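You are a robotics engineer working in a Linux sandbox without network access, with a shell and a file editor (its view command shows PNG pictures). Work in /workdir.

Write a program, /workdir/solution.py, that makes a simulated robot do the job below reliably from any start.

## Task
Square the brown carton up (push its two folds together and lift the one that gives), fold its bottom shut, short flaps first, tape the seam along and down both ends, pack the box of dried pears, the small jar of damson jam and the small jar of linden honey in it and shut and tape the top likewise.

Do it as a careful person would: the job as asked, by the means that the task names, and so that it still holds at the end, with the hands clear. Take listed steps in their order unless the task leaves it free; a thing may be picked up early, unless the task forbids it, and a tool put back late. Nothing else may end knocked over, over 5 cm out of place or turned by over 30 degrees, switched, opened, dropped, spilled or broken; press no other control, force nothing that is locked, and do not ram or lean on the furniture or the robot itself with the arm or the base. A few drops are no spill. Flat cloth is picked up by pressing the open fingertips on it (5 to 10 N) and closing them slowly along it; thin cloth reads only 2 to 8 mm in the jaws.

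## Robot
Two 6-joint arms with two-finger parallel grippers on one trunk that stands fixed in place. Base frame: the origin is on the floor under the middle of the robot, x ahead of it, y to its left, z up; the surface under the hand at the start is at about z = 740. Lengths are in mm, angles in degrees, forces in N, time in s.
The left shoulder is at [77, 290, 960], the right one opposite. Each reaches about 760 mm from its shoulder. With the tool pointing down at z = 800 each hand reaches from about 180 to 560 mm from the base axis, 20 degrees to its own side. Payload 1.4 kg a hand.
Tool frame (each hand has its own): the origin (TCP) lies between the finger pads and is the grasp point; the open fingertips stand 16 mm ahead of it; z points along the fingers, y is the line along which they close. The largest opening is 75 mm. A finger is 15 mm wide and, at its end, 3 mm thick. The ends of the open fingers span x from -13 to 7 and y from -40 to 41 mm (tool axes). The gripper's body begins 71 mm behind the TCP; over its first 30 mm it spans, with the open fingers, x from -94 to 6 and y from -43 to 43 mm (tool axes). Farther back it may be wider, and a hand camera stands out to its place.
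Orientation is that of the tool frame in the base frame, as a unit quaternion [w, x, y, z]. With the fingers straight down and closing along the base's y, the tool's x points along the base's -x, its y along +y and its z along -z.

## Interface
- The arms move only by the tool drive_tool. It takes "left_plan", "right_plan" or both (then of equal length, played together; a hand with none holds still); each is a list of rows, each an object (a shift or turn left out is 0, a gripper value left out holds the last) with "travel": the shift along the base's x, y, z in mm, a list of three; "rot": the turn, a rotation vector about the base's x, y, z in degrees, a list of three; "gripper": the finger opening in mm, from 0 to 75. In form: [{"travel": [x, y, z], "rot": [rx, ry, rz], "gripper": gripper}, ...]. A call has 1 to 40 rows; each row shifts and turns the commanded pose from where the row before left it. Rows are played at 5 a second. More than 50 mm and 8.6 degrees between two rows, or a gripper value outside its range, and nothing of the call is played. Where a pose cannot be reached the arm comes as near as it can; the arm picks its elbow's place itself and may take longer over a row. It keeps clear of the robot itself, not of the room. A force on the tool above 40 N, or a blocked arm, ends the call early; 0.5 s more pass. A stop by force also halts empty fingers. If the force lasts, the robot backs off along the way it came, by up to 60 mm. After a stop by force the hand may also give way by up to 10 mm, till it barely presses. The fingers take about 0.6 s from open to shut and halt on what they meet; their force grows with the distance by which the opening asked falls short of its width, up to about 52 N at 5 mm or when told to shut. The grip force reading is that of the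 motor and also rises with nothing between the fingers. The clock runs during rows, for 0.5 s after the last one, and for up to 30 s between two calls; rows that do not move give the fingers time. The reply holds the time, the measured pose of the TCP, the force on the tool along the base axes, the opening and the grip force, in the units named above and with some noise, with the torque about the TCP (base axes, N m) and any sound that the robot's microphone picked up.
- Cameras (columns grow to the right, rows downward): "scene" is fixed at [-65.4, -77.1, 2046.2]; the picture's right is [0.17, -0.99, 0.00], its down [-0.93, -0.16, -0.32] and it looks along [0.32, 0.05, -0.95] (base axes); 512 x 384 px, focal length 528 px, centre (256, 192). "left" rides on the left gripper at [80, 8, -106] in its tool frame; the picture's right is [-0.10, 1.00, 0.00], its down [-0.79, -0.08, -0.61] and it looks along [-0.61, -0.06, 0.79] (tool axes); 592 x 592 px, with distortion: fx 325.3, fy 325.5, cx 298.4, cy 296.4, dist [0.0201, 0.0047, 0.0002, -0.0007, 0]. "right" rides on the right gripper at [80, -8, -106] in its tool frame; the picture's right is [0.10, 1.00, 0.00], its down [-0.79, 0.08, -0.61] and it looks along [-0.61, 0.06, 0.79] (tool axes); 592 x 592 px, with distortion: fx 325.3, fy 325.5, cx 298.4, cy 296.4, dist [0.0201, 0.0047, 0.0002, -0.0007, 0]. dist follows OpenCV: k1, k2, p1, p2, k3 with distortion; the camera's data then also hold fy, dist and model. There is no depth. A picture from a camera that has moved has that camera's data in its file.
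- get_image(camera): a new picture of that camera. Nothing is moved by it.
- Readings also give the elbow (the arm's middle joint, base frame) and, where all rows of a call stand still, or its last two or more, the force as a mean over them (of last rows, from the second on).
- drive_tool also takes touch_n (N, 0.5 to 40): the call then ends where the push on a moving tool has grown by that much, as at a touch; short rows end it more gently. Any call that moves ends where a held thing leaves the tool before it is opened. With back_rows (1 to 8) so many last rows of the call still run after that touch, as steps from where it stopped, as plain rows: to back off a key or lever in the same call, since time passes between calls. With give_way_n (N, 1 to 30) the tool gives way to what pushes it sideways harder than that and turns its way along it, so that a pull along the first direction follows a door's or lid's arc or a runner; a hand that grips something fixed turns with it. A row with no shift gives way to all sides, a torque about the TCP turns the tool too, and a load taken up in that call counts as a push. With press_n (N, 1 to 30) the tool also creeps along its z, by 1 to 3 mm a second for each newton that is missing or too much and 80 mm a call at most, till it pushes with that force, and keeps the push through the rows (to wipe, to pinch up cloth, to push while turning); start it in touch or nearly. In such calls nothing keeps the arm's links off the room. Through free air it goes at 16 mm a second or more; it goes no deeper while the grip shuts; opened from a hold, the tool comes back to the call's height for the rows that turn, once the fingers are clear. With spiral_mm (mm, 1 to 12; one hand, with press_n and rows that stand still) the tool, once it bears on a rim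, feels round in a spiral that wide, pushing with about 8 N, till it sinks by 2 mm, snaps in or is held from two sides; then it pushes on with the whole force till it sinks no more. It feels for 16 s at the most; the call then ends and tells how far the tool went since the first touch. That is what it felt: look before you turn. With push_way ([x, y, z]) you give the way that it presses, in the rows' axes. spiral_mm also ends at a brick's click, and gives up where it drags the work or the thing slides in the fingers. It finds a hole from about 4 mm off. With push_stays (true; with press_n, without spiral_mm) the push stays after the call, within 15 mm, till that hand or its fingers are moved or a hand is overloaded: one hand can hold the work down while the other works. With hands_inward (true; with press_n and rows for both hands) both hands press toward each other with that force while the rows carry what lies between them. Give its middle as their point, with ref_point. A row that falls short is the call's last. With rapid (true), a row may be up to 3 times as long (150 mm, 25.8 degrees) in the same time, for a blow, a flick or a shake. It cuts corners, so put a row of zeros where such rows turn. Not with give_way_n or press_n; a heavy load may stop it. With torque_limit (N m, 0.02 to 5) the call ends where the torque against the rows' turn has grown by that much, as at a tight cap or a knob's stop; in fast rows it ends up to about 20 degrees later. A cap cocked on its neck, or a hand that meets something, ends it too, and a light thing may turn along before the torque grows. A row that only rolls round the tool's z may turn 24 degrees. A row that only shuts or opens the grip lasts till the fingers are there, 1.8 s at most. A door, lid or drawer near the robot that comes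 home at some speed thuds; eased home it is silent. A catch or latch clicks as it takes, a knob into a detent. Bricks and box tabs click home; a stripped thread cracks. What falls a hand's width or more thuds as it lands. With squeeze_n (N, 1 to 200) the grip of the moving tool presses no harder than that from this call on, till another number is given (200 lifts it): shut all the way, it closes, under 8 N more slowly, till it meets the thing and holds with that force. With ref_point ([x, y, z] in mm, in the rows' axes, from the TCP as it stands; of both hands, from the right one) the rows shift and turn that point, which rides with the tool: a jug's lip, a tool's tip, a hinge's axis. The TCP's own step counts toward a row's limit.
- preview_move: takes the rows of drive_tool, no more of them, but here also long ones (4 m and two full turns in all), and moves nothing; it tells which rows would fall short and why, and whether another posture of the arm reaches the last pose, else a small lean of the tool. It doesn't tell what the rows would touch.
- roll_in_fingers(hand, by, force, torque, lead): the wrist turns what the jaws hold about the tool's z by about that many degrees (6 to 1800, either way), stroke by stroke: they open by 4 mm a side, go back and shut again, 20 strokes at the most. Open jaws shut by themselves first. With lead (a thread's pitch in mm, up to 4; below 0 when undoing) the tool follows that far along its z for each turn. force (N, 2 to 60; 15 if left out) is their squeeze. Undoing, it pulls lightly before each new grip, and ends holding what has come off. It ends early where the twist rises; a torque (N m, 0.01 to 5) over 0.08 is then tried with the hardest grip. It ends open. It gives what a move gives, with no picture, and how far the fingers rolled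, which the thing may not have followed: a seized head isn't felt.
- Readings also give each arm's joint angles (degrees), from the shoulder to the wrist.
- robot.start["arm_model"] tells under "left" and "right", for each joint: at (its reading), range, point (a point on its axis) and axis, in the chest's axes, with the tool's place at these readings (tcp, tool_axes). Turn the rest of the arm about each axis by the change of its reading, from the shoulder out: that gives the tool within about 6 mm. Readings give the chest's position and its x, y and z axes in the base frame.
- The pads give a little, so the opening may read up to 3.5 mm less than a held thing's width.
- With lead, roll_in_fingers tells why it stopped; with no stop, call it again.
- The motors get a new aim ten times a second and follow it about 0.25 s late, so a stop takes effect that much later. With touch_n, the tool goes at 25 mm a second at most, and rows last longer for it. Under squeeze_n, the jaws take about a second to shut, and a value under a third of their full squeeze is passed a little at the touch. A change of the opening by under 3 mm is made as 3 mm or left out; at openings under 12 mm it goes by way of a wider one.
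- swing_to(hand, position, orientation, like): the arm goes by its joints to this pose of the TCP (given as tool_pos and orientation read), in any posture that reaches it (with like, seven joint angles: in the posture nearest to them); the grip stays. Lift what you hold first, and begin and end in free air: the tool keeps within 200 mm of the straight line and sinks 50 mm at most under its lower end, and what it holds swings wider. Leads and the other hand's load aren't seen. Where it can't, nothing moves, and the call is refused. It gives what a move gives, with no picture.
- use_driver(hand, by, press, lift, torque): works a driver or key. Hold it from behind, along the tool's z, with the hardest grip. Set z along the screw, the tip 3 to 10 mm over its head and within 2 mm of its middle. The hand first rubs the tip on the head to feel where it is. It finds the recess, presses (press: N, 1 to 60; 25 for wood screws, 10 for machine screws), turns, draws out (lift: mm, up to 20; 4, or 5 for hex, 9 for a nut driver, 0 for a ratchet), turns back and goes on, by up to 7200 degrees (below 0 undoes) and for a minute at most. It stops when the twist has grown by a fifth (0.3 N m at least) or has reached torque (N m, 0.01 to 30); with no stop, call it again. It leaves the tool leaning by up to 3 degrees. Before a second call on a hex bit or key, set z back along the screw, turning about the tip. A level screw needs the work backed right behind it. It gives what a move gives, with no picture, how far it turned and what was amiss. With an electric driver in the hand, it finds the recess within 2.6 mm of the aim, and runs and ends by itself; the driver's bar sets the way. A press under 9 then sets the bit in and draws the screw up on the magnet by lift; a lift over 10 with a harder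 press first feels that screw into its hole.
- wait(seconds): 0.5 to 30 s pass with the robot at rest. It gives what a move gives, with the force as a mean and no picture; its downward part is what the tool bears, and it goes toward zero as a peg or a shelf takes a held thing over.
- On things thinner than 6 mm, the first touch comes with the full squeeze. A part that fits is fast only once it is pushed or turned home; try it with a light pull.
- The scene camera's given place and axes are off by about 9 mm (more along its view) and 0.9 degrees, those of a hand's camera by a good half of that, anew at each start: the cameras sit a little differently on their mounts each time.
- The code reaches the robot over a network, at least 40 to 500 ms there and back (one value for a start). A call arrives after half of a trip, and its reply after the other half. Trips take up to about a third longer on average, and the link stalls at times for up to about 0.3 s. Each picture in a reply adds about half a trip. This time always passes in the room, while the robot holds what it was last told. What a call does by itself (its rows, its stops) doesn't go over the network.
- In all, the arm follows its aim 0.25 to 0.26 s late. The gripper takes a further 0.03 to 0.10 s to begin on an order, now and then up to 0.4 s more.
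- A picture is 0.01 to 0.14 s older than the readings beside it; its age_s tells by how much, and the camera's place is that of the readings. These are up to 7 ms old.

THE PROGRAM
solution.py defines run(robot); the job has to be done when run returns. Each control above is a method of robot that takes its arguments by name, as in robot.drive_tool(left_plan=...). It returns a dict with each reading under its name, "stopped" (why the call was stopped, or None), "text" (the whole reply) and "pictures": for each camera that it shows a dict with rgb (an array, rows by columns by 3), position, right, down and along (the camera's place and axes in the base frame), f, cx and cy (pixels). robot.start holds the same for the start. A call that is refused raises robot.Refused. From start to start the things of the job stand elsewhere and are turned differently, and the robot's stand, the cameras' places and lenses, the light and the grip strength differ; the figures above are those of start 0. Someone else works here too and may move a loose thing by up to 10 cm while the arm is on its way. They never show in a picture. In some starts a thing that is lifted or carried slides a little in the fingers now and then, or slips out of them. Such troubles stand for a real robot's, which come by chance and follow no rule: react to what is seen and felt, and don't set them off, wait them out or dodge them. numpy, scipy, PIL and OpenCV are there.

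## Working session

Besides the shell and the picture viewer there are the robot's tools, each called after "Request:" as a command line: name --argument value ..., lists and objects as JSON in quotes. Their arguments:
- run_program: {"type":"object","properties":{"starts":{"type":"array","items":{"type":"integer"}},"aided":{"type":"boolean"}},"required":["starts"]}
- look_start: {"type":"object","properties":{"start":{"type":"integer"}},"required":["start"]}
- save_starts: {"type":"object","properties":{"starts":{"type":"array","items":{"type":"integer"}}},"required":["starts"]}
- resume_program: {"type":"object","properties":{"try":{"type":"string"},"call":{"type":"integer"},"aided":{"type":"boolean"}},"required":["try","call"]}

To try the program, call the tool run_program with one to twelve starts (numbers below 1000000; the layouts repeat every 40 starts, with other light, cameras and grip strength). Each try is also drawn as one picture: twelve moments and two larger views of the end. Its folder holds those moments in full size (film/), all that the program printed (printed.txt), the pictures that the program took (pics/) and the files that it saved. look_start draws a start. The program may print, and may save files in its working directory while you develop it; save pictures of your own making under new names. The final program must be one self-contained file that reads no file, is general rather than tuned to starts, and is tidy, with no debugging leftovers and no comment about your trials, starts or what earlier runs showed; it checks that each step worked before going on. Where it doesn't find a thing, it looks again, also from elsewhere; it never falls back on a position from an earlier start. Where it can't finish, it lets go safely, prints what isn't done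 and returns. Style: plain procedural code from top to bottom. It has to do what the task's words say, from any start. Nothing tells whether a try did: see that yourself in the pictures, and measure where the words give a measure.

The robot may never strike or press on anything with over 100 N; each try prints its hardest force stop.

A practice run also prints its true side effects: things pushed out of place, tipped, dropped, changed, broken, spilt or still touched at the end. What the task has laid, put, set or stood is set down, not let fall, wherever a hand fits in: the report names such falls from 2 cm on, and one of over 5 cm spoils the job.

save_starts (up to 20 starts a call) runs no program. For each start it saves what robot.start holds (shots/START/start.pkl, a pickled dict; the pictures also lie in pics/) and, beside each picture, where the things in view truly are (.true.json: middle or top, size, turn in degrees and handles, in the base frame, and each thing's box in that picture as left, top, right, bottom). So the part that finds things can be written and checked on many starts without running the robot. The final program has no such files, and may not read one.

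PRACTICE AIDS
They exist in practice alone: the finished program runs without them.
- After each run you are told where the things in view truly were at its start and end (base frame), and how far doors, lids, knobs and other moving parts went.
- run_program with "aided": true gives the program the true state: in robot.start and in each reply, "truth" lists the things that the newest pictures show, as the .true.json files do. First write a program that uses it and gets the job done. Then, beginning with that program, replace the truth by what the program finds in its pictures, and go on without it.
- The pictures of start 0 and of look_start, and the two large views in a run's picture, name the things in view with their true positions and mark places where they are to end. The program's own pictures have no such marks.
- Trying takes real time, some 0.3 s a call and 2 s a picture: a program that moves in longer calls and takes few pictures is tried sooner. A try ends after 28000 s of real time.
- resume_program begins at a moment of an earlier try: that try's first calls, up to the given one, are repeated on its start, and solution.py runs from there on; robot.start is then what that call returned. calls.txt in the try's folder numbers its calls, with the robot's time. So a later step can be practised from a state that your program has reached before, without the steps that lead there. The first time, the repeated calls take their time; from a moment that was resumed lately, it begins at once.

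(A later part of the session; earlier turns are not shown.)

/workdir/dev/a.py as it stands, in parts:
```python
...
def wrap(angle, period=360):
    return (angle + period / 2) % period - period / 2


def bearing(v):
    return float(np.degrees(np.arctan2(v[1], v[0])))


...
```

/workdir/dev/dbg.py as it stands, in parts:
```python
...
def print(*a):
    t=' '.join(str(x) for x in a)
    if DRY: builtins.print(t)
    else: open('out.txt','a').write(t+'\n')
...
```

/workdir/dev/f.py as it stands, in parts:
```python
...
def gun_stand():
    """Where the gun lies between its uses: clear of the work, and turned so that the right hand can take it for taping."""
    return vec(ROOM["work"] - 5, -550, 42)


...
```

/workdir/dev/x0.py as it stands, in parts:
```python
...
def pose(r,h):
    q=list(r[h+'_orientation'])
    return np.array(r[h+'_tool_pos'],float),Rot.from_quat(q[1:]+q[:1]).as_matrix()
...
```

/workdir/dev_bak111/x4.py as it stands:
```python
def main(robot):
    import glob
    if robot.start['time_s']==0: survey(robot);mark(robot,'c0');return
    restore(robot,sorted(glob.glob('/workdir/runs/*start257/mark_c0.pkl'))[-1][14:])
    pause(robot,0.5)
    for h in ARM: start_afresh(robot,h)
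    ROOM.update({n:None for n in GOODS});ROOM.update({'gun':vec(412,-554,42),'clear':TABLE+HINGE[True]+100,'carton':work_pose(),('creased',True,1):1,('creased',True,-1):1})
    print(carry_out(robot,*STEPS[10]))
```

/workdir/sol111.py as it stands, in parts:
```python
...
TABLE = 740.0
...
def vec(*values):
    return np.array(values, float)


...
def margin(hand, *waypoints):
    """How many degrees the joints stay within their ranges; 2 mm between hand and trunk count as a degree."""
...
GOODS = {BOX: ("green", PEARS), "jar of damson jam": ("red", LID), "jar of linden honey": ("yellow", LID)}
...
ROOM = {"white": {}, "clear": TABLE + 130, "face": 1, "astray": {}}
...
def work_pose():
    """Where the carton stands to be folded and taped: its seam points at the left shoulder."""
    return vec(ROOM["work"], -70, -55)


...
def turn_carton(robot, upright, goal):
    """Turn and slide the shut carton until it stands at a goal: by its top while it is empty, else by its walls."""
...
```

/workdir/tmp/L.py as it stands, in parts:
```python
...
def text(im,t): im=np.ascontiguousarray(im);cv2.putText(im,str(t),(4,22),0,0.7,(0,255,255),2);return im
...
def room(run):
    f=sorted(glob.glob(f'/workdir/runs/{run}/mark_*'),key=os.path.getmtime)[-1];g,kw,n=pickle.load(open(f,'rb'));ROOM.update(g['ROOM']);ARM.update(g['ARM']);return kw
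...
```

Request:
resume_program --try "111_start261" --call 288 --aided true

```text
start 261: the program ran to its end; ended at 816 s after 117 calls; force stops 0; side effects: none; picture: runs/115_start261/film.png
truly, at the start (base frame, mm): brown carton middle [426.0, -177.0, 742.0], turned -63.0 degrees; box of dried pears middle [568.0, 161.0, 770.0], turned 134.0 degrees; brown carton inside top [387.0, -197.0, 813.0], turned -63.0 degrees; small jar of damson jam middle [315.0, 89.0, 776.0], turned 122.0 degrees; small jar of linden honey middle [414.0, 7.0, 776.0], turned -178.0 degrees; brown carton left bottom flap middle [339.0, -187.0, 748.0], turned to 0.0 degrees (shut 90.0, open 0.0); brown carton front bottom flap middle [349.0, -216.0, 742.0], turned to 0.0 degrees (shut 90.0, open 0.0); brown carton back bottom flap middle [412.0, -341.0, 751.0], turned to 0.0 degrees (shut 90.0, open 0.0); brown carton left wall middle [413.0, -150.0, 748.0], turned to 2.0 degrees (shut 90.0, open 0.0); brown carton back wall middle [489.0, -302.0, 751.0], turned to 178.0 degrees (shut 90.0, open 0.0); brown carton left top flap middle [487.0, -113.0, 748.0], turned to 0.0 degrees (shut 90.0, open 0.0); brown carton front top flap middle [504.0, -138.0, 742.0], turned to 0.0 degrees (shut 90.0, open 0.0); brown carton back top flap middle [566.0, -263.0, 751.0], turned to 0.0 degrees (shut 90.0, open 0.0); red tape gun middle [512.0, -514.0, 769.0], turned 5.0 degrees
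truly, at the end (base frame, mm): brown carton middle [363.0, -110.0, 861.0], turned -49.0 degrees; box of dried pears middle [397.0, 333.0, 770.0], turned 94.0 degrees; brown carton inside top [418.0, -63.0, 906.0], turned -49.0 degrees; small jar of damson jam middle [289.0, 376.0, 776.0], turned -179.0 degrees; small jar of linden honey middle [293.0, 273.0, 776.0], turned -144.0 degrees; brown carton front bottom flap middle [385.0, -92.0, 934.0], turned to 52.8 degrees (shut 90.0, open 0.0); brown carton left wall middle [353.0, 12.0, 861.0], turned to 87.6 degrees (shut 90.0, open 0.0); red tape gun middle [505.0, -405.0, 769.0], turned -86.0 degrees; brown carton right bottom flap middle [464.0, -115.0, 909.0], turned to 88.6 degrees (shut 90.0, open 0.0); brown carton left bottom flap middle [375.0, -16.0, 909.0], turned to 88.6 degrees (shut 90.0, open 0.0); brown carton right wall middle [486.0, -143.0, 861.0], turned to 87.6 degrees (shut 90.0, open 0.0); brown carton front top flap middle [364.0, -109.0, 775.0], turned to 1.3 degrees (shut 90.0, open 0.0); brown carton left top flap middle [354.0, 11.0, 779.0], turned to 1.2 degrees (shut 90.0, open 0.0); brown carton back bottom flap middle [455.0, -39.0, 934.0], turned to 52.1 degrees (shut 90.0, open 0.0); brown carton right top flap middle [486.0, -143.0, 779.0], turned to -0.3 degrees (shut 90.0, open 0.0); brown carton back wall middle [476.0, -21.0, 861.0], turned to 92.4 degrees (shut 90.0, open 0.0)
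truly, parts that move: brown carton left bottom flap turns from 90 (shut) to 0 (open) degrees: 0 at the start, 0 to 88.6 on the way, 88.6 at the end; brown carton front bottom flap turns from 90 (shut) to 0 (open) degrees: 0 at the start, 0 to 52.8 on the way, 52.8 at the end; brown carton back bottom flap turns from 90 (shut) to 0 (open) degrees: 0 at the start, 0 to 52.1 on the way, 52.1 at the end; brown carton left wall turns from 90 (shut) to 0 (open) degrees: 2 at the start, 2 to 87.6 on the way, 87.6 at the end; brown carton back wall turns from 90 (shut) to 0 (open) degrees: 178 at the start, 92.4 to 178 on the way, 92.4 at the end; brown carton left top flap turns from 90 (shut) to 0 (open) degrees: 0 at the start, 0 to 1.2 on the way, 1.2 at the end; brown carton front top flap turns from 90 (shut) to 0 (open) degrees: 0 at the start, 0 to 1.3 on the way, 1.3 at the end; brown carton back top flap turns from 90 (shut) to 0 (open) degrees: 0 at the start, 0 to 1 on the way, 1 at the end
```

```bash
cd /workdir; cut -c1-200 runs/115_start261/out.txt | head -20
```

```text
60 fallen [10254, 5633, 799, 4187, 3346] ('0.91', 19879, array([ 738.3, -258.5,  102.3]), array([0., 0., 1.])) [[749.0, -258.0, 769.0], 102.0, 0]
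78 fallen [15547, 8695, 8421, 1624, 6435] ('0.89', 31475, array([ 619.2, -376.2,   66.9]), array([0., 0., 1.])) [[625.0, -377.0, 769.0], 67.0, 0]
97 fallen [33109, 11175, 10767, 2177, 6199] ('0.87', 79975, array([ 472.8, -461.5,  104.7]), array([0., 0., 1.])) [[475.0, -460.0, 769.0], 104.0, 0]
108 pick gun [ 471. -463.  105.] err [-2.6 -2.6]
True
129 pick gun [ 413. -550.   42.] err [1.1 0. ]
True
159 fallen [28622, 14620, 5994, 460, 11008] ('0.86', 68988, array([ 503. , -404.2,  274.9]), array([0., 0., 1.])) [[505.0, -405.0, 769.0], -86.0, 0]
END call 159 t=815 cpu=29
```

```bash
cd /workdir; python3 - <<'E'
from PIL import Image,ImageDraw
import glob
F=sorted(glob.glob('/workdir/runs/111_start259/pics/*png'),key=lambda f:int(f.split('/')[-1].split('_')[0]))
C=[l.split() for l in open('/workdir/runs/111_start259/calls.txt') if 'get_image' in l]
F=F[-len(C):];print(len(F),len(C))
Z=[(c[0],c[1],f) for c,f in zip(C,F)]
print(' '.join('%s%s'%(c,f.split('_')[-1][0]) for c,t,f in Z if int(c)>790))
Z=[z for z in Z if 'left' in z[2]][-18:]
W=Image.new('RGB',(1500,750))
for i,(c,t,f) in enumerate(Z):
    im=Image.open(f).crop((70,0,520,450)).resize((250,250));ImageDraw.Draw(im).text((3,3),c+' '+t,fill='blue');W.paste(im,(i%6*250,i//6*250))
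W.save('/workdir/tmp/m.png')
E
```

```text
186 186
791r 836l 837r 840l 841r 843r 847r 850r 855l 857l 870r 883l 884r 887l 888r 897r 900r 906r 909r 913l 915l 917l 930r 945r 948r 951r 954r 957r 960r 978r 981r 985r 991r 994r 998l 1000l 1012r 1025r 1028r 1040l 1041r 1050l 1051r 1060l 1061r 1070l 1071r
```

View /workdir/tmp/m.png

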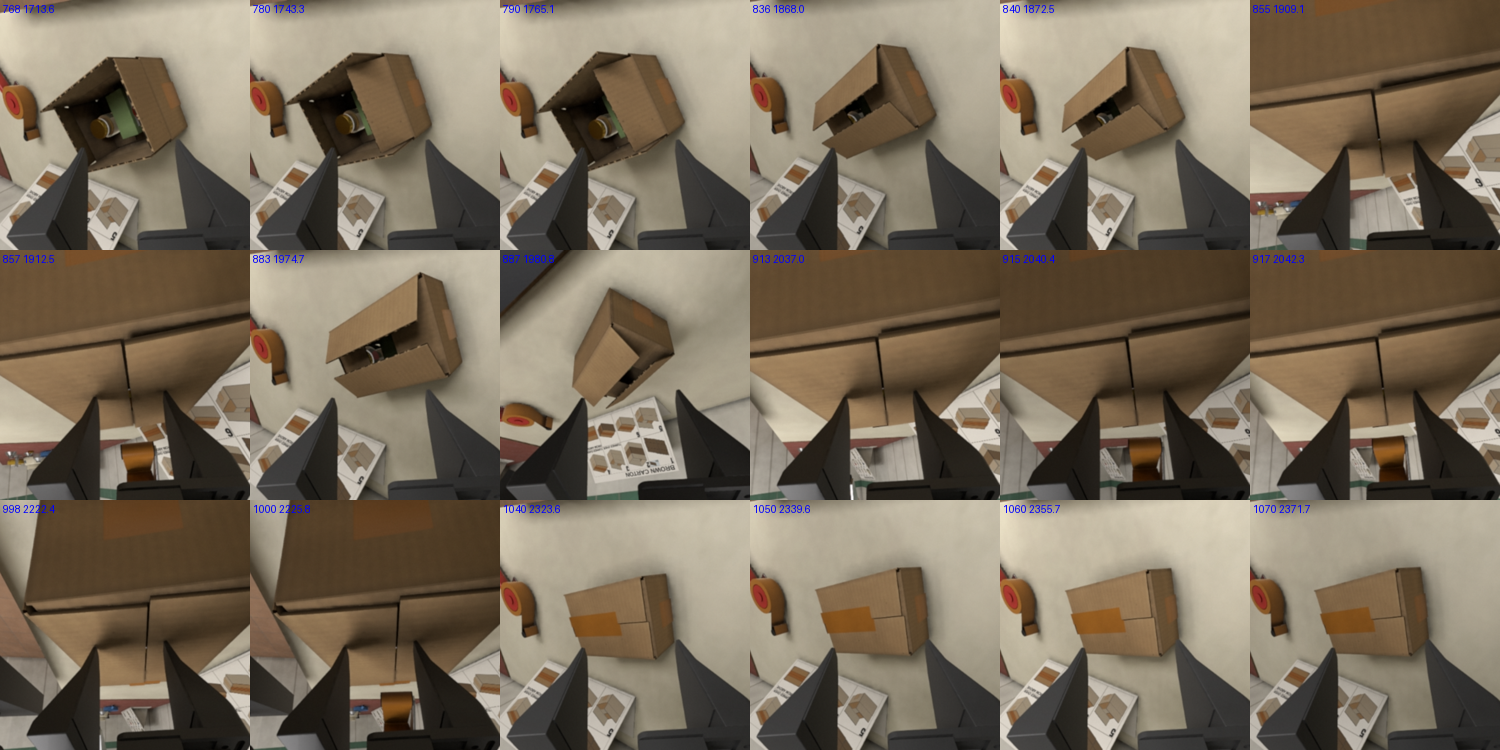

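```bash
cd /workdir/tmp && cat > t95.py <<'E'
from L import *
import L
from multiprocessing import Pool
room('112_start259')
ROOM.update({n:None for n in GOODS});ROOM.update(clear=TABLE+171+70,gun=gun_stand())
def one(a):
    upright,work,dx,dy=a;ROOM['work']=work;o=''
    for yaw in range(-140,170,10):
        P=[];L.follow_paths=lambda r,p,h:P.append(min(margin(k,*v) for k,v in p.items()))
        p0=vec(*(work_pose()[:2]+(dx,dy)),yaw);L.look_standing=lambda r,u,f,g=None:p0 if g is None else g
        try: turn_carton(None,upright,work_pose());o+=str(len(P)) if min(P+[9])>0 else '-'
        except Trouble as t: o+=str(t)[4].upper()
    return a,o
if __name__=='__main__':
    print(ROOM['work'],work_pose())
    for a,o in Pool(8).map(one,[(u,w,dx,dy) for u in(True,False) for w in(405,428) for dx,dy in((0,0),(20,0),(-20,0),(0,25),(0,-25),(50,-50),(-50,50))]): print(o,a)
E
OMP_NUM_THREADS=1 timeout 550 python3 t95.py
```

```text
415 [415. -70. -55.]
221111111111112222222333L333444 (True, 405, 0, 0)
222211111111112222222333L333444 (True, 405, 20, 0)
222211111111112222222333L333444 (True, 405, -20, 0)
221122222122222222222333L333444 (True, 405, 0, 25)
22112222212222222222233-L333444 (True, 405, 0, -25)
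322222222222223333333444L444555 (True, 405, 50, -50)
322222222222223333333444L444555 (True, 405, -50, 50)
221111111111112222222333L333444 (True, 428, 0, 0)
222211111111112222222333L333444 (True, 428, 20, 0)
222211111111112222222333L333444 (True, 428, -20, 0)
221122222122222222222333L333444 (True, 428, 0, 25)
221122222122222222222333L333444 (True, 428, 0, -25)
322222222222223333333444L444555 (True, 428, 50, -50)
322222222222223333333444L444555 (True, 428, -50, 50)
2211111111111112222222333333344 (False, 405, 0, 0)
2211111111111112222222333333344 (False, 405, 20, 0)
2211111111111112222222333333344 (False, 405, -20, 0)
2211111111111112222222333333344 (False, 405, 0, 25)
2211111111111112222222333333344 (False, 405, 0, -25)
22LL111111111112222222333333344 (False, 405, 50, -50)
2211111111111112222222333333344 (False, 405, -50, 50)
2211111111111112222222333333344 (False, 428, 0, 0)
2211111111111112222222333333344 (False, 428, 20, 0)
2211111111111112222222333333344 (False, 428, -20, 0)
2211111111111112222222333333344 (False, 428, 0, 25)
2211111111111112222222333333344 (False, 428, 0, -25)
22LLL1111111111L222222333333344 (False, 428, 50, -50)
2211111111111112222222333333344 (False, 428, -50, 50)
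```

```bash
cd /workdir; cat fin.sh; cat tmp/t95.py; grep -n "def " dev/e.py; wc -l dev/*.py
```

```text
# the clean program: dev/[a-h].py without the debugging lines
cd /workdir; cat dev/[a-h].py | grep -vE '^\s*dbg(_[a-z]+)?\(' > ${1:-solution.py}; python3 -m py_compile ${1:-solution.py}; grep -n "dbg\|gunerr" ${1:-solution.py}; wc ${1:-solution.py}
from L import *
import L
from multiprocessing import Pool
room('112_start259')
ROOM.update({n:None for n in GOODS});ROOM.update(clear=TABLE+171+70,gun=gun_stand())
def one(a):
    upright,work,dx,dy=a;ROOM['work']=work;o=''
    for yaw in range(-140,170,10):
        P=[];L.follow_paths=lambda r,p,h:P.append(min(margin(k,*v) for k,v in p.items()))
        p0=vec(*(work_pose()[:2]+(dx,dy)),yaw);L.look_standing=lambda r,u,f,g=None:p0 if g is None else g
        try: turn_carton(None,upright,work_pose());o+=str(len(P)) if min(P+[9])>0 else '-'
        except Trouble as t: o+=str(t)[4].upper()
    return a,o
if __name__=='__main__':
    print(ROOM['work'],work_pose())
    for a,o in Pool(8).map(one,[(u,w,dx,dy) for u in(True,False) for w in(405,428) for dx,dy in((0,0),(20,0),(-20,0),(0,25),(0,-25),(50,-50),(-50,50))]): print(o,a)
10:def work_pose():
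15:def stand_up(robot):
20:    def arc(tilt, way, dip, lift=0, depth=13, opening=None):
25:    def way_up():
51:def look_standing(robot, upright, flaps, guess=None):
63:def shift_carton(robot, upright, flaps, goal, slack=0):
83:def shove_round(robot, course, left_tip):
90:    def options(hand):
102:def turn_carton(robot, upright, goal):
124:def crease_short(robot, pose, hinge, end):
126:    def pinch(angle, reach=44, opening=None, force=0):
142:def on_short(pose, hinge, end, angle, reach=55, force=0):
150:def on_long(pose, hinge, side, along, angle, force=0, reach=None):
158:def astride(pose, hinge, angle, opening, up, inside, force=0, along=-68):
164:def against(holder, w):
170:def push_long(robot, pose, hinge, side, along, angle, end):
186:def fold_shorts(robot, pose, hinge, left):
188:    def shorts(*how):
215:def shut_right(robot, pose, hinge, pinched):
229:def fold_flaps(robot, pose, upright, right, left):
259:def fold(robot, upright):
   343 dev/a.py
   115 dev/b.py
   391 dev/c.py
   542 dev/d.py
   106 dev/dbg.py
    33 dev/dry.py
   276 dev/e.py
   262 dev/f.py
    90 dev/g.py
    40 dev/geo.py
    71 dev/h.py
    64 dev/kin.py
   143 dev/move.py
    28 dev/x.py
    25 dev/x0.py
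     5 dev/x1.py
    13 dev/x2.py
    11 dev/x3.py
    12 dev/x4.py
     7 dev/x5.py
    16 dev/x_sq.py
  2593 total
```

```bash
cd /workdir; cat dev/e.py
```

```text
# ---------------------------------------------------------------- standing the carton up and folding its flaps

HINGE = {False: 171.0, True: 105.0}                  # height of the upper long flaps' folds: bottom up, upright
OPEN, CREASED, FOLDED, SHUT = (0, 0, 0, 0), (0, 25, 0, 25), (50, 88, 50, 88), (90, 90, 90, 90)
ALONG = {1: -52, -1: 30}                             # where along the seam the hands hold the left and right long flap shut


def work_pose():
    """Where the carton stands to be folded and taped: its seam points at the left shoulder."""
    return vec(ROOM["work"], -70, -55)


def stand_up(robot):
    """Pinch the upper bottom flap of the lying tube, lift it onto its far edge and ease it down on its top flaps."""
    pose, goal = square_up(robot), work_pose()
    start, end = spot_of(pose, 121 * Y), spot_of(goal, -73 * Y)

    def arc(tilt, way, dip, lift=0, depth=13, opening=None):
        A = turn(UP, 90 + np.interp(way, (0.3, 1), (pose[2], goal[2])))
        tip = (1 - way) * start + way * end + A @ turn(Y, tilt) @ vec(depth - 241, 0, 145.5) + lift * UP
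        return at(tip, A @ turn(Y, dip) @ frame(X, -Y), opening)

    def way_up():
        return first_fit("right", ([arc(0, 0, dip, 8, -14, 60), arc(0, 0, dip), arc(15, 0.03, dip), arc(30, 0.15, max(dip, 40))]
                                   for dip in (35, 42, 49)), 3)

    travel(robot, right=way_up()[0], left=resting("left"))
    # The slanting jaws stay the farther apart the more of the flap they hold.
    for enough in (5.8, 5, 0.9):
        go(robot, right=way_up()[1], speed=50, exact=True)
        if grip(robot, "right", 0, 30) > enough:
            break
        grip(robot, "right", 60)
        start = start - 6 * turn(UP, pose[2]) @ Y
    else:
        raise Trouble("the upper flap was not taken hold of")
    go(robot, right=way_up()[2:] + [arc(45, 0.35, 49), arc(56, 0.6, 55, 7), arc(56, 1, 56, 7)], speed=60, spin=20)
    if ARM["right"]["gap"] < 0.9:
        raise Trouble("the upper flap slipped out of the fingers")
    go(robot, right=arc(56, 1, 56, -3), speed=20)
    grip(robot, "right", 13)
    go(robot, right=[arc(tilt, 1, dip, 0, 20) for tilt, dip in ((56, 56), (68, 62), (79, 67), (90, 70))], speed=45)
    grip(robot, "right", 40)
    go(robot, right=backed(ARM["right"]["goal"], 50), speed=60)
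    dbg('stood')
    look_standing(robot, False, OPEN, goal)


def look_standing(robot, upright, flaps, guess=None):
    """The pose of the standing carton; the views are kept for further checks."""
    guess = ROOM["carton"] if guess is None else guess
    for aside in (-20, 0, 20):
        ROOM["views"] = look(robot, spot_of(guess, 0.8 * HINGE[upright] * UP), 420, 56, None, aside, TABLE + HINGE[upright] + 100)
        seen = find_standing(ROOM["views"], guess, flaps, upright)
        if seen is not None:
            ROOM["carton"] = seen
            return seen
    raise Trouble("the carton was not found again")


def shift_carton(robot, upright, flaps, goal, slack=0):
    """Slide the open carton by its right long flap until it stands at a goal; gives its pose."""
    pose, top = look_standing(robot, upright, flaps), HINGE[upright] + 70
    for attempt in range(5):
        error = vec(*(goal - pose)[:2], wrap(goal[2] - pose[2], 180))
        if length(error[:2]) < 13 + slack + 3 * attempt and abs(error[2]) < 4 + slack + attempt:
            return goal - error
        path = first_fit("right", ([at(spot_of(p, (20, -72, top - 24)), tool(p[2] + 180, dip)) for p in np.linspace(goal - error, goal, 6)]
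                                   for dip in around(90, 50, 114)), 12)
        travel(robot, TABLE + top + 30, right=moved(path[0], 40 * UP, 50), left=resting("left"))
        go(robot, right=path[0], speed=60, exact=True)
        grip(robot, "right", 0)
        go(robot, right=dragging(path, upright) + path[-1:], speed=60, spin=20)
        dbg('shifted')
        grip(robot, "right", 40)
        go(robot, right=moved(path[-1], 40 * UP), speed=80)
        pose = look_standing(robot, upright, flaps, goal)
    raise Trouble("the carton could not be slid into place")


def shove_round(robot, course, left_tip):
    """Turn the carton with a finger on either of two opposite walls; it can follow the course only across these walls."""
    face = np.trunc(left_tip / (100, 70, 999))
    outs = [turn(UP, p[2]) @ face for p in course]
    for i, out in enumerate(outs[1:]):
        course[i + 1, :2] = course[i, :2] + 0.3 * out[:2] * ((course[-1] - course[i]) @ out)

    def options(hand):
        s = SIDE[hand]
        spots = [spot_of(p, vec(s, s, 1) * (left_tip + 12 * face)) for p in course]
        for lean, aside in itertools.product(around(0, -16, 40), (40, 25, 10, 0)):
            path = [at(spot, turn(np.cross(outward(hand, spot), UP), lean) @ tool(0.75 * wrap(bearing(out) - 90) + s * aside, 90),
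                       0, -2.5 * s * out, -22 * UP) for spot, out in zip(spots, outs)]
            before, after = moved(path[0], 20 * s * outs[0]), moved(path[-1], 15 * s * outs[-1])
            yield [moved(before, 55 * UP, 0), before] + path + [moved(path[-1]), after, moved(after, 55 * UP)]

    follow_paths(robot, {hand: first_fit(hand, options(hand)) for hand in ARM}, TABLE + left_tip[2] + 40)


def turn_carton(robot, upright, goal):
    """Turn and slide the shut carton until it stands at a goal: by its top while it is empty, else by its walls."""
    pose, top = look_standing(robot, upright, SHUT), HINGE[upright] + BOARD
    for attempt in range(11):
        away, angle = length((goal - pose)[:2]), goal[2] - pose[2]
        if away < 15 + 2 * attempt and abs(angle) < 4 + attempt:
            return pose
        way, by_walls = np.copysign(1, angle), upright and away < 40 and abs(angle) > 4 + attempt
        holds = ((-66 * way, 74), (104, 42 * way)) if by_walls else ((-80, 53), (80, 53))
        tips = [vec(s * along, s * aside, top) for along, aside in holds for s in (1, -1)]
        # The arms keep clear of each other while the left fingertip stays within 62 degrees of the carton's left.
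        room, tip = max(((wrap(62 - way * (bearing(tip) + pose[2] - 90) + 53) - 53, tip) for tip in tips), key=lambda option: option[0])
        step = 0 if upright and not by_walls else way * min(abs(angle), room, 70)
        course = np.linspace(pose, (*goal[:2], pose[2] + step), 7)
        if by_walls:
            shove_round(robot, course, tip)
        else:
            steer(robot, course, tip if step else (90 * turn(UP, -pose[2]) @ Y).clip((-80, -53, top), (80, 53, top)), press=5 + 4 * upright)
        pose = look_standing(robot, upright, SHUT, course[-1])
    raise Trouble("the carton could not be turned")


def crease_short(robot, pose, hinge, end):
    """Bend a short flap in a pinch, as a push on a new fold would shove or flatten the carton."""
    def pinch(angle, reach=44, opening=None, force=0):
        F = turn(UP, pose[2]) @ turn(Y, -end * angle)
        return at(spot_of(pose, (100 * end, -6, hinge - 4)) + F @ vec(2 * end, 0, reach), F @ tool(90, 64), opening, -force * UP)

    travel(robot, TABLE + hinge + 105, right=pinch(0, 95, 45), left=resting("left"))
    go(robot, right=pinch(0), speed=60, exact=True)
    if grip(robot, "right", 0) < 0.9:
        raise Trouble("a short flap was not taken hold of")
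    dbg('pinched',ARM['right']['gap'])
    go(robot, right=[pinch(angle, force=3) for angle in (8, 22, 38, 54)], spin=16)
    pause(robot, 4)
    go(robot, right=[pinch(42), pinch(30)], spin=16)
    grip(robot, "right", 25)
    go(robot, right=pinch(25, 100), speed=70)


def on_short(pose, hinge, end, angle, reach=55, force=0):
    """A fingertip on the outside of the near (-1) or far (1) short flap."""
    F = turn(UP, pose[2]) @ turn(Y, -end * angle)
    more = np.clip(angle / 70, 0, 1)
    R = tool(pose[2] + 112 + 26 * more, 33 + 7 * more, 65 + 37 * more) if end > 0 else tool(pose[2], 38 + 12 * max(more, hinge == HINGE[True]))
    return at(spot_of(pose, (100 * end, -8 - 8 * end, hinge - 4)) + F @ vec(7 * end, 0, reach), R, 0 if end > 0 else 72, -end * force * F @ X)


def on_long(pose, hinge, side, along, angle, force=0, reach=None):
    """A fingertip on the outside of the left (1) or right (-1) long flap."""
    F = turn(UP, pose[2]) @ turn(X, side * angle)
    R = tool(pose[2] - 28, 54 if hinge == HINGE[True] else 38, -20) if side > 0 else tool(pose[2] + 90, 82 - max(angle, 0) / 5, 90)
    tip = vec(0, 8 * side, reach or np.interp(angle, (50, 90), (56, 50)))
    return at(spot_of(pose, (along, 70 * side, hinge)) + F @ tip, R, 0, -side * force * F @ Y)


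def astride(pose, hinge, angle, opening, up, inside, force=0, along=-68):
    """The left fingers either side of the left long flap, the inner one on the near short flap."""
    F = turn(UP, pose[2]) @ turn(X, angle)
    return at(spot_of(pose, (along, 70, hinge)) + F @ vec(0, -inside, up), F @ tool(0, 24), opening, -force * UP, (0, -opening / 2, 16))


def against(holder, w):
    """A step in which one hand pushes while the other holds the carton against it."""
    held = ARM[holder]["goal"]
    return {hand: moved(held, push=held["push"] * UP - 0.8 * w["push"] * (X + Y)) if hand == holder else w for hand in ARM}


def push_long(robot, pose, hinge, side, along, angle, end):
    """Push a long flap on from an angle, never far ahead of where it has got to, and the harder the more it lags."""
    hand, holder = tuple(ARM)[::side]
    force = 2
    for _ in range(16):
        aim = min(angle + 14, end + 8)
        both(robot, against(holder, on_long(pose, hinge, side, along, aim, force)), speed=40)
        _, out, up = turn(UP, -pose[2]) @ (where(hand) - spot_of(pose, (0, 70 * side, hinge)))
        reached = bearing((up, -side * out)) + 8
        if reached > end:
            dbg('pushed',round(force,1))
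            return
        angle, force = max(angle, reached), np.clip(force + 0.2 * (aim - reached), 0, 12)
    raise Trouble("a long flap did not fold")


def fold_shorts(robot, pose, hinge, left):
    """Fold both short flaps in, and bend the left long flap on from its angle over their edges in a pinch, to keep them down."""
    def shorts(*how):
        return {"left": on_short(pose, hinge, -1, *how), "right": on_short(pose, hinge, 1, *how)}

    lean = np.clip(left - 10, 0, 12)
    travel(robot, TABLE + hinge + 100, **shorts(-20, 58))
    both(robot, *[shorts(angle, 55, force) for angle, force in ((-3, 0), (20, 0), (45, 3), (80, 4), (110, 4))], speed=40)
    dbg('shorts')
    pause(robot, 3)
    # A short flap that stands above the long flaps' folds would jam them.
    both(robot, shorts(104 if hinge == HINGE[True] else 97, 48, 3), speed=40)
    go(robot, left=[on_short(pose, hinge, -1, 60), on_short(pose, hinge, -1, 25, 85), astride(pose, hinge, lean, 50, 90, 14)], speed=80)
    go(robot, left=astride(pose, hinge, lean, 50, 50, 14), speed=60, exact=True)
    bend = [astride(pose, hinge, *step) for step in ((10, 50, 25, 13), (12, 50, -2, 14, 3), (25, 30, 2, 10, 3), (35, 10, 4, 4, 3),
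                                                     (42, 0, 7, 0, 3), (48, 0, 8, 0, 4))]
    try:
        go(robot, left=bend, speed=30, spin=12)
    except Trouble:
        # Jaws that wedge on the fold halt the wrist near the end; that bend is enough.
        if ARM["left"]["gap"] > 9:
            raise
        go(robot, left=bend[-2], speed=30, spin=12)
    dbg('rolled')
    if ARM["left"]["gap"] < 0.9:
        raise Trouble("the left long flap was not taken hold of")
    pause(robot, 3)


def shut_right(robot, pose, hinge, pinched):
    """Let go of the far short flap and push the right long flap shut, at first across from the left hand if that pinches."""
    go(robot, right=[on_short(pose, hinge, 1, 70, 48), on_short(pose, hinge, 1, 10, 70)], speed=60)
    travel(robot, TABLE + hinge + 100, right=on_long(pose, hinge, -1, -35 if pinched else ALONG[-1], -20))
    dbg('beside')
    if pinched:
        go(robot, left=astride(pose, hinge, 40, 0, 8, 0, 5), spin=12)
        push_long(robot, pose, hinge, -1, -35, -8, 58)
        go(robot, right=[on_long(pose, hinge, -1, *step) for step in ((-35, 50), (-35, 12), (ALONG[-1], 12))], speed=50)
    push_long(robot, pose, hinge, -1, ALONG[-1], 30 if pinched else -8, 82)
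    both(robot, against("left", on_long(pose, hinge, -1, ALONG[-1], 94, 10)), speed=40)
    dbg('right shut')


def fold_flaps(robot, pose, upright, right, left):
    """Press all four flaps shut for a while, going on from the angles that the right and the left long flap have."""
    hinge = HINGE[upright]
    if right > 40 or left > 24:
        path = [on_long(pose, hinge, -1, ALONG[-1], angle, force) if right > 40 else on_short(pose, hinge, 1, angle, 48, force / 3)
                for angle, force in ((20, 0), (50, 0), (75, 4), (95, 10))]
        travel(robot, TABLE + hinge + 100, right=path[0], left=resting("left"))
        go(robot, right=path, speed=40)
    else:
        fold_shorts(robot, pose, hinge, left)
        # A taped bottom holds the carton askew, so that the right flap gets past the short ones only once they lie flat.
        if not upright:
            shut_right(robot, pose, hinge, True)
        go(robot, left=astride(pose, hinge, 29, 0, 11, 0), spin=15)
        grip(robot, "left", 24)
        go(robot, left=[astride(pose, hinge, 26, 24, up, 10) for up in (14, 100)], speed=60)
        right, left = 0 if upright else 90, 22
    outside = [on_long(pose, hinge, 1, ALONG[1], left - 22, 0, reach) for reach in (92, 56)]
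    travel(robot, TABLE + hinge + 88, False, left=outside[0])
    go(robot, left=outside[1], speed=60)
    dbg('out')
    push_long(robot, pose, hinge, 1, ALONG[1], left - 2, 82)
    both(robot, against("right", on_long(pose, hinge, 1, ALONG[1], 92, 9 if right > 40 else 15)), speed=40)
    dbg('left shut')
    if right <= 40:
        shut_right(robot, pose, hinge, False)
    pause(robot, 6)
    go(robot, **{hand: [on_long(pose, hinge, s, ALONG[s], angle) for angle in (85, 55, 20)] for hand, s in SIDE.items()}, speed=45)


def fold(robot, upright):
    """Fold the flaps that are on top, the short ones first, so that they stay more than half shut."""
    for end in (1, -1):
        if ("creased", upright, end) not in ROOM:
            crease_short(robot, shift_carton(robot, upright, OPEN, work_pose(), 25), HINGE[upright], end)
            ROOM["creased", upright, end] = True
    if ("begun", upright) not in ROOM:
        pose = shift_carton(robot, upright, CREASED, work_pose())
        ROOM["begun", upright] = True
        fold_flaps(robot, pose, upright, 0, 0)
    for _ in range(3):
        pose = look_standing(robot, upright, FOLDED)
        angles = flap_angles(ROOM["views"], pose, HINGE[upright])
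        dbg('flaps',angles)
        if min(angles) > 40:
            return
        fold_flaps(robot, shift_carton(robot, upright, CREASED, work_pose()) if angles[0] < 12 else pose, upright, *angles)
    raise Trouble("the long flaps do not stay folded")
```

```bash
cd /workdir; sed -e 's/range(-140,170,10)/range(-140,170,4)/; s/for u in(True,False)/for u in(True,)/; s/,(50,-50),(-50,50))/)/' tmp/t95.py > tmp/t96.py; cat tmp/L.py | head -30; cd tmp; time OMP_NUM_THREADS=1 timeout 500 python3 t96.py
```

```text
# load dev modules for offline work:  from L import *
import os,glob,pickle,json,sys,time
for _f in 'abcdefgh':
    if os.path.exists(f'/workdir/dev/{_f}.py'): exec(compile(open(f'/workdir/dev/{_f}.py').read(),f'/workdir/dev/{_f}.py','exec'))
np.set_printoptions(precision=1,suppress=True,linewidth=170)
def shots(run):
    S=pickle.load(open(glob.glob(f'/workdir/runs/{run}')[0]+'/shots.pkl','rb'))
    for d in S:
        d['rgb']=cv2.imdecode(d.pop('png'),1);h,w=d['rgb'].shape[:2];d['open']=np.unpackbits(d['openp'])[:h*w].reshape(h,w)>0;d['maps']={}
    return S
def draw(view,solids,col=(0,255,0),im=None):
    im=view['rgb'][:,:,::-1].copy() if im is None else im
    for s in solids:
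        p,d=pixels(view,s)
        if d.min()>10: cv2.polylines(im,[cv2.convexHull(np.int32(p*16))],True,col,1,cv2.LINE_AA,4)
    return im
def grid(ims,cols,scale=1,out='/workdir/tmp/m.png'):
    ims=[cv2.resize(i if i.ndim==3 else cv2.cvtColor(i,8),None,fx=scale,fy=scale,interpolation=cv2.INTER_AREA if scale<1 else cv2.INTER_CUBIC) for i in ims]
    h=max(i.shape[0] for i in ims);w=max(i.shape[1] for i in ims)
    ims=[np.pad(i,((0,h-i.shape[0]),(0,w-i.shape[1]),(0,0))) for i in ims];ims+=[ims[0]*0]*(-len(ims)%cols)
    cv2.imwrite(out,np.vstack([np.hstack(ims[i:i+cols]) for i in range(0,len(ims),cols)]))
def text(im,t): im=np.ascontiguousarray(im);cv2.putText(im,str(t),(4,22),0,0.7,(0,255,255),2);return im
def surveyed(run):
    S=shots(run);ARM.update(S[min(13,len(S)-1)]['arm']);V=S[:12]
    for v in V: v['place'],v['axes']=camera_pose(v)
    return V,S[11]['truth']
def layout(s):
    T={}
    for c in('scene','left','right'):
        for t in json.load(open(f'/workdir/shots/{s}/pics/000_{c}.true.json'))['things']: T[t['name'].replace('brown carton ','')]=t
415 [415. -70. -55.]
22211111111111111111100111111111111222222222222222223333333LLL33333333444444-L (True, 405, 0, 0)
22211222211111111111111111111111111222222222222222223333333-LL33333333444444-L (True, 405, 20, 0)
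2221122221111111111111111111111111-22222222222222222333333-LLL3333333-444444LL (True, 405, -20, 0)
22211111122222222222211112222222222222222222222222223333333-LL333333334444444L (True, 405, 0, 25)
2221111112222222222221111222222222-22222222222222222333333-LLL33333333444444LL (True, 405, 0, -25)
22211111111111111111100111111111111222222222222222223333333-LL333333334444444L (True, 428, 0, 0)
222112222111111111111111111111111112222222222222222233333333LL333333334444444- (True, 428, 20, 0)
22211222211111111111111111111111111222222222222222223333333LLL33333333444444-L (True, 428, -20, 0)
222111111222222222222111122222222222222222222222222233333333LL333333334444444- (True, 428, 0, 25)
22211111122222222222211112222222222222222222222222223333333LLL33333333444444-L (True, 428, 0, -25)
real	0m26.874s
user	0m51.353s
sys	0m0.199s
```

```bash
cd /workdir; python3 - <<'E'
s=open('dev/e.py').read()
old='''        # The arms keep clear of each other while the left fingertip stays within 62 degrees of the carton's left.
        room, tip = max(((wrap(62 - way * (bearing(tip) + pose[2] - 90) + 53) - 53, tip) for tip in tips), key=lambda option: option[0])
'''
new='''        # The arms keep clear of each other while the left fingertip stays within 62 degrees of the carton's left.
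        rooms = [(wrap(62 - way * (bearing(tip) + pose[2] - 90)), tip) for tip in tips]
        room, tip = max((option for option in rooms if option[0] < (107 if by_walls else 127)), key=lambda option: option[0])
'''
if old in s:
    open('dev/e.py','w').write(s.replace(old,new))
E
grep -n "rooms" dev/e.py; grep -n -A3 "^def wrap" dev/a.py; cd tmp; time OMP_NUM_THREADS=1 timeout 500 python3 t96.py
```

```text
113:        rooms = [(wrap(62 - way * (bearing(tip) + pose[2] - 90)), tip) for tip in tips]
114:        room, tip = max((option for option in rooms if option[0] < (107 if by_walls else 127)), key=lambda option: option[0])
43:def wrap(angle, period=360):
44-    return (angle + period / 2) % period - period / 2
45-
46-
415 [415. -70. -55.]
222111111111111111111001111111CCCCCCCCCCCCCCCCCCCCCCCCCCCCCCCCCCCCCCCCCCCCCCCC (True, 405, 0, 0)
222112222222221111111111111111CCCCCCCCCCCCCCCCCCCCCCCCCCCCCCCCCCCCCCCCCCCCCCCC (True, 405, 20, 0)
222112222222221111111111111111CCCCCCCCCCCCCCCCCCCCCCCCCCCCCCCCCCCCCCCCCCCCCCCC (True, 405, -20, 0)
222111111111112222222111122222CCCCCCCCCCCCCCCCCCCCCCCCCCCCCCCCCCCCCCCCCCCCCCCC (True, 405, 0, 25)
222111111111112222222111122222CCCCCCCCCCCCCCCCCCCCCCCCCCCCCCCCCCCCCCCCCCCCCCCC (True, 405, 0, -25)
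222111111111111111111001111111CCCCCCCCCCCCCCCCCCCCCCCCCCCCCCCCCCCCCCCCCCCCCCCC (True, 428, 0, 0)
222112222222221111111111111111CCCCCCCCCCCCCCCCCCCCCCCCCCCCCCCCCCCCCCCCCCCCCCCC (True, 428, 20, 0)
222112222222221111111111111111CCCCCCCCCCCCCCCCCCCCCCCCCCCCCCCCCCCCCCCCCCCCCCCC (True, 428, -20, 0)
222111111111112222222111122222CCCCCCCCCCCCCCCCCCCCCCCCCCCCCCCCCCCCCCCCCCCCCCCC (True, 428, 0, 25)
222111111111112222222111122222CCCCCCCCCCCCCCCCCCCCCCCCCCCCCCCCCCCCCCCCCCCCCCCC (True, 428, 0, -25)
real	1m41.560s
user	3m10.345s
sys	0m0.262s
```

```bash
cd /workdir; cp dev_bak111/e.py dev/e.py; diff dev_bak111/e.py dev/e.py; sed -i 's/(40, 25, 10, 0)):/(40, 25, 10, 0, -12)):/' dev/e.py; grep -n -A22 "^def first_fit" dev/a.py; grep -n -A16 "^def margin" dev/a.py; grep -n -A14 "^def follow_paths" dev/*.py;  cd tmp; time OMP_NUM_THREADS=1 timeout 500 python3 t96.py
```

```text
167:def margin(hand, *waypoints):
168-    """How many degrees the joints stay within their ranges; 2 mm between hand and trunk count as a degree."""
169-    q = np.array([joints(hand, w) for w in waypoints]) - ARM[hand]["zero"]
170-    x, y, z = np.vstack([HAND @ w["R"].T + w["p"] for w in waypoints]).T
171-    chest = np.hypot((x - 155).clip(0), (np.abs(z - 867) - 28).clip(0)).min() - 14
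172-    shoulder = np.sqrt((x - 60) ** 2 + (np.abs(y) - 300) ** 2 + (z - 990).clip(0) ** 2).min() - 70
173-    return min((q - JOINT_LOW).min(), (JOINT_HIGH - q).min(), chest / 2, shoulder / 2)
174-
175-
176-def note(reply):
177-    """Take in the readings of a reply."""
178-    for hand, arm in ARM.items():
179-        read = Rotation.from_quat(np.roll(reply[hand + "_orientation"], -1)).as_matrix()
180-        arm["read"] = (vec(*reply[hand + "_tool_pos"]), read)
181-        arm["motors"] = np.delete(vec(*reply[hand + "_joint angles"]), 2)
182-        arm["q"] = arm["motors"] + give(hand, arm["motors"], arm.get("goal"))[0] - PLAY * arm["way"]
183-        arm["p"], arm["R"] = true_pose(hand, arm["q"])
dev/d.py:456:def follow_paths(robot, paths, height):
dev/d.py-457-    travel(robot, height, **{hand: path[0] for hand, path in paths.items()})
dev/d.py-458-    go(robot, **{hand: path[1:] for hand, path in paths.items()}, speed=55, spin=15)
dev/d.py-459-
dev/d.py-460-
dev/d.py-461-def steer(robot, course, left_tip, hands=tuple(ARM), press=4):
dev/d.py-462-    """Lead the carton through a course of poses with the left fingertip on its top and the right one across from it."""
dev/d.py-463-    def options(s):
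dev/d.py-464-        for dip, inward, follow in itertools.product(around(74, 58, 98), (35, 55, 15), (1, 0.5)):
dev/d.py-465-            path = dragging([at(spot_of(p, vec(s, s, 1) * left_tip), tool(follow * (p[2] - course[:, 2].mean()) - s * inward, dip), 0, -press * UP)
dev/d.py-466-                             for p in course], 0.6 * press)
dev/d.py-467-            yield [moved(path[0], 20 * UP, 0)] + path + [moved(path[-1]), moved(path[-1], 20 * UP)]
dev/d.py-468-
dev/d.py-469-    follow_paths(robot, {hand: first_fit(hand, options(SIDE[hand])) for hand in hands}, TABLE + max(130, left_tip[2] + 40))
dev/d.py-470-
415 [415. -70. -55.]
2221111111111111111110011111111111122222222222222222333333333-3333333344444444 (True, 405, 0, 0)
222112222111111111111111111111111112222222222222222233333333333333333344444444 (True, 405, 20, 0)
2221122221111111111111111111111111122222222222222222333333333-3333333344444444 (True, 405, -20, 0)
222111111222222222222111122222222222222222222222222233333333333333333344444444 (True, 405, 0, 25)
2221111112222222222221111222222222222222222222222222333333333-3333333344444444 (True, 405, 0, -25)
222111111111111111111001111111111112222222222222222233333333333333333344444444 (True, 428, 0, 0)
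222112222111111111111111111111111112222222222222222233333333333333333344444444 (True, 428, 20, 0)
222112222111111111111111111111111112222222222222222233333333333333333344444444 (True, 428, -20, 0)
222111111222222222222111122222222222222222222222222233333333333333333344444444 (True, 428, 0, 25)
222111111222222222222111122222222222222222222222222233333333333333333344444444 (True, 428, 0, -25)
real	0m29.158s
user	0m56.627s
sys	0m0.116s
```

```bash
cd /workdir; cat dev/x4.py; grep -n -A16 "^def first_fit" dev/*.py | cut -c1-170; ls runs | tail -22; tail -22 runs/111_start259/calls.txt | cut -c1-110; cat runs/111_start259/printed.txt
```

```text
def main(robot):
    import glob
    if robot.start['time_s']==0: survey(robot);mark(robot,'c0');print(ROOM);return
    restore(robot,sorted(glob.glob('/workdir/runs/*start261/mark_c0.pkl'))[-1][14:])
    pause(robot,0.5)
    for h in ARM: start_afresh(robot,h)
    ROOM.update(zip(GOODS,(vec(397,333,94),vec(289,376,0),vec(293,273,0))));ROOM.update({'gun':gun_stand(),'carton':work_pose()});ROOM['astray']['gun']=True
    ROOM['clear']=TABLE+241;print(carry_out(robot,'gun',move_gun,gun_stand()))
    import inspect
    src=open('/workdir/dev/f.py').read();src=src[src.index('def nudge_gun'):src.index('def tip_gun')]
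    exec(src.replace('(83, 76, 69, 62)','()').replace('[:1 + (behind @ ahead > 0.8)]','[1:]').replace('range(52, 20, -6)','(40,34)'),globals())
    print(carry_out(robot,'gun',move_gun,vec(570,-380,-95)));nudge_gun(robot);seek_gun(robot)
dev/d.py:21:def first_fit(hand, options, need=6):
dev/d.py-22-    """The first of some lists of waypoints that the hand reaches with room to spare, else the best of them."""
dev/d.py-23-    best = None
dev/d.py-24-    for option in options:
dev/d.py-25-        spare = margin(hand, *option)
dev/d.py-26-        if spare > need:
dev/d.py-27-            return option
dev/d.py-28-        if best is None or spare > best[0]:
dev/d.py-29-            best = (spare, option)
dev/d.py-30-    if best is None or best[0] < -3:
dev/d.py-31-        raise Trouble("the %s hand finds no way to its work" % hand)
dev/d.py-32-    return best[1]
dev/d.py-33-
dev/d.py-34-
dev/d.py-35-def raised(hand, w, height, grip=None):
dev/d.py-36-    """The waypoint with the fingertips at a height at least, and leaned as far as the arm needs for that."""
dev/d.py-37-    tip, wrist = w["p"] + w["R"] @ TIP, links(hand, joints(hand, w))[0][4]
106_start257
107_start257
108_start257
109_start257
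110_start257
111_start259
111_start260
111_start261
111_start262
111_start263
111_start267
111_start268
111_start270
111_start271
111_start272
111_start273
111_start274
112_start259
112_start261
113_start261
114_start261
115_start261
1056 2348.3 s swing_to
1057 2350.8 s drive_tool
1058 2353.8 s drive_tool
1059 2355.4 s wait
1060 2355.7 s get_image
1061 2356.2 s get_image
1062 2358.2 s wait
1063 2359.2 s swing_to
1064 2362.0 s drive_tool
1065 2363.3 s wait
1066 2364.4 s swing_to
1067 2366.8 s drive_tool
1068 2369.9 s drive_tool
1069 2371.4 s wait
1070 2371.7 s get_image
1071 2372.2 s get_image
1072 2374.2 s wait
1073 2375.2 s swing_to
1074 2378.0 s drive_tool
1075 2379.4 s wait
1076 2380.4 s swing_to
1077 2382.8 s drive_tool
Trouble in taping one half of the bottom: a move was stopped (stopped in row 15 (right hand): the held thing left the tool; the commanded pose is now the measured one).
Trouble in packing the jar of damson jam: a move was stopped (stopped in row 1 (left hand): the held thing left the tool; the commanded pose is now the measured one).
Trouble in packing the jar of damson jam: a move was stopped (left hand out of reach, approached as far as the arm can: row 4 (row 4: the arm would meet the robot's body; short by 6.0 mm and 1.0 degrees)).
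Trouble in taping one half of the top: the tape did not stick all along.
Trouble in taping one half of the top: a move was stopped (stopped in row 28 (right hand): the held thing left the tool; the commanded pose is now the measured one).
Trouble in taping the other half of the top: the left hand finds no way to its work.
Trouble in taping the other half of the top: the left hand finds no way to its work.
Trouble in taping the other half of the top: the left hand finds no way to its work.
Trouble in taping the other half of the top: the left hand finds no way to its work.
Not done: taping the other half of the top, putting the tape gun back.
```

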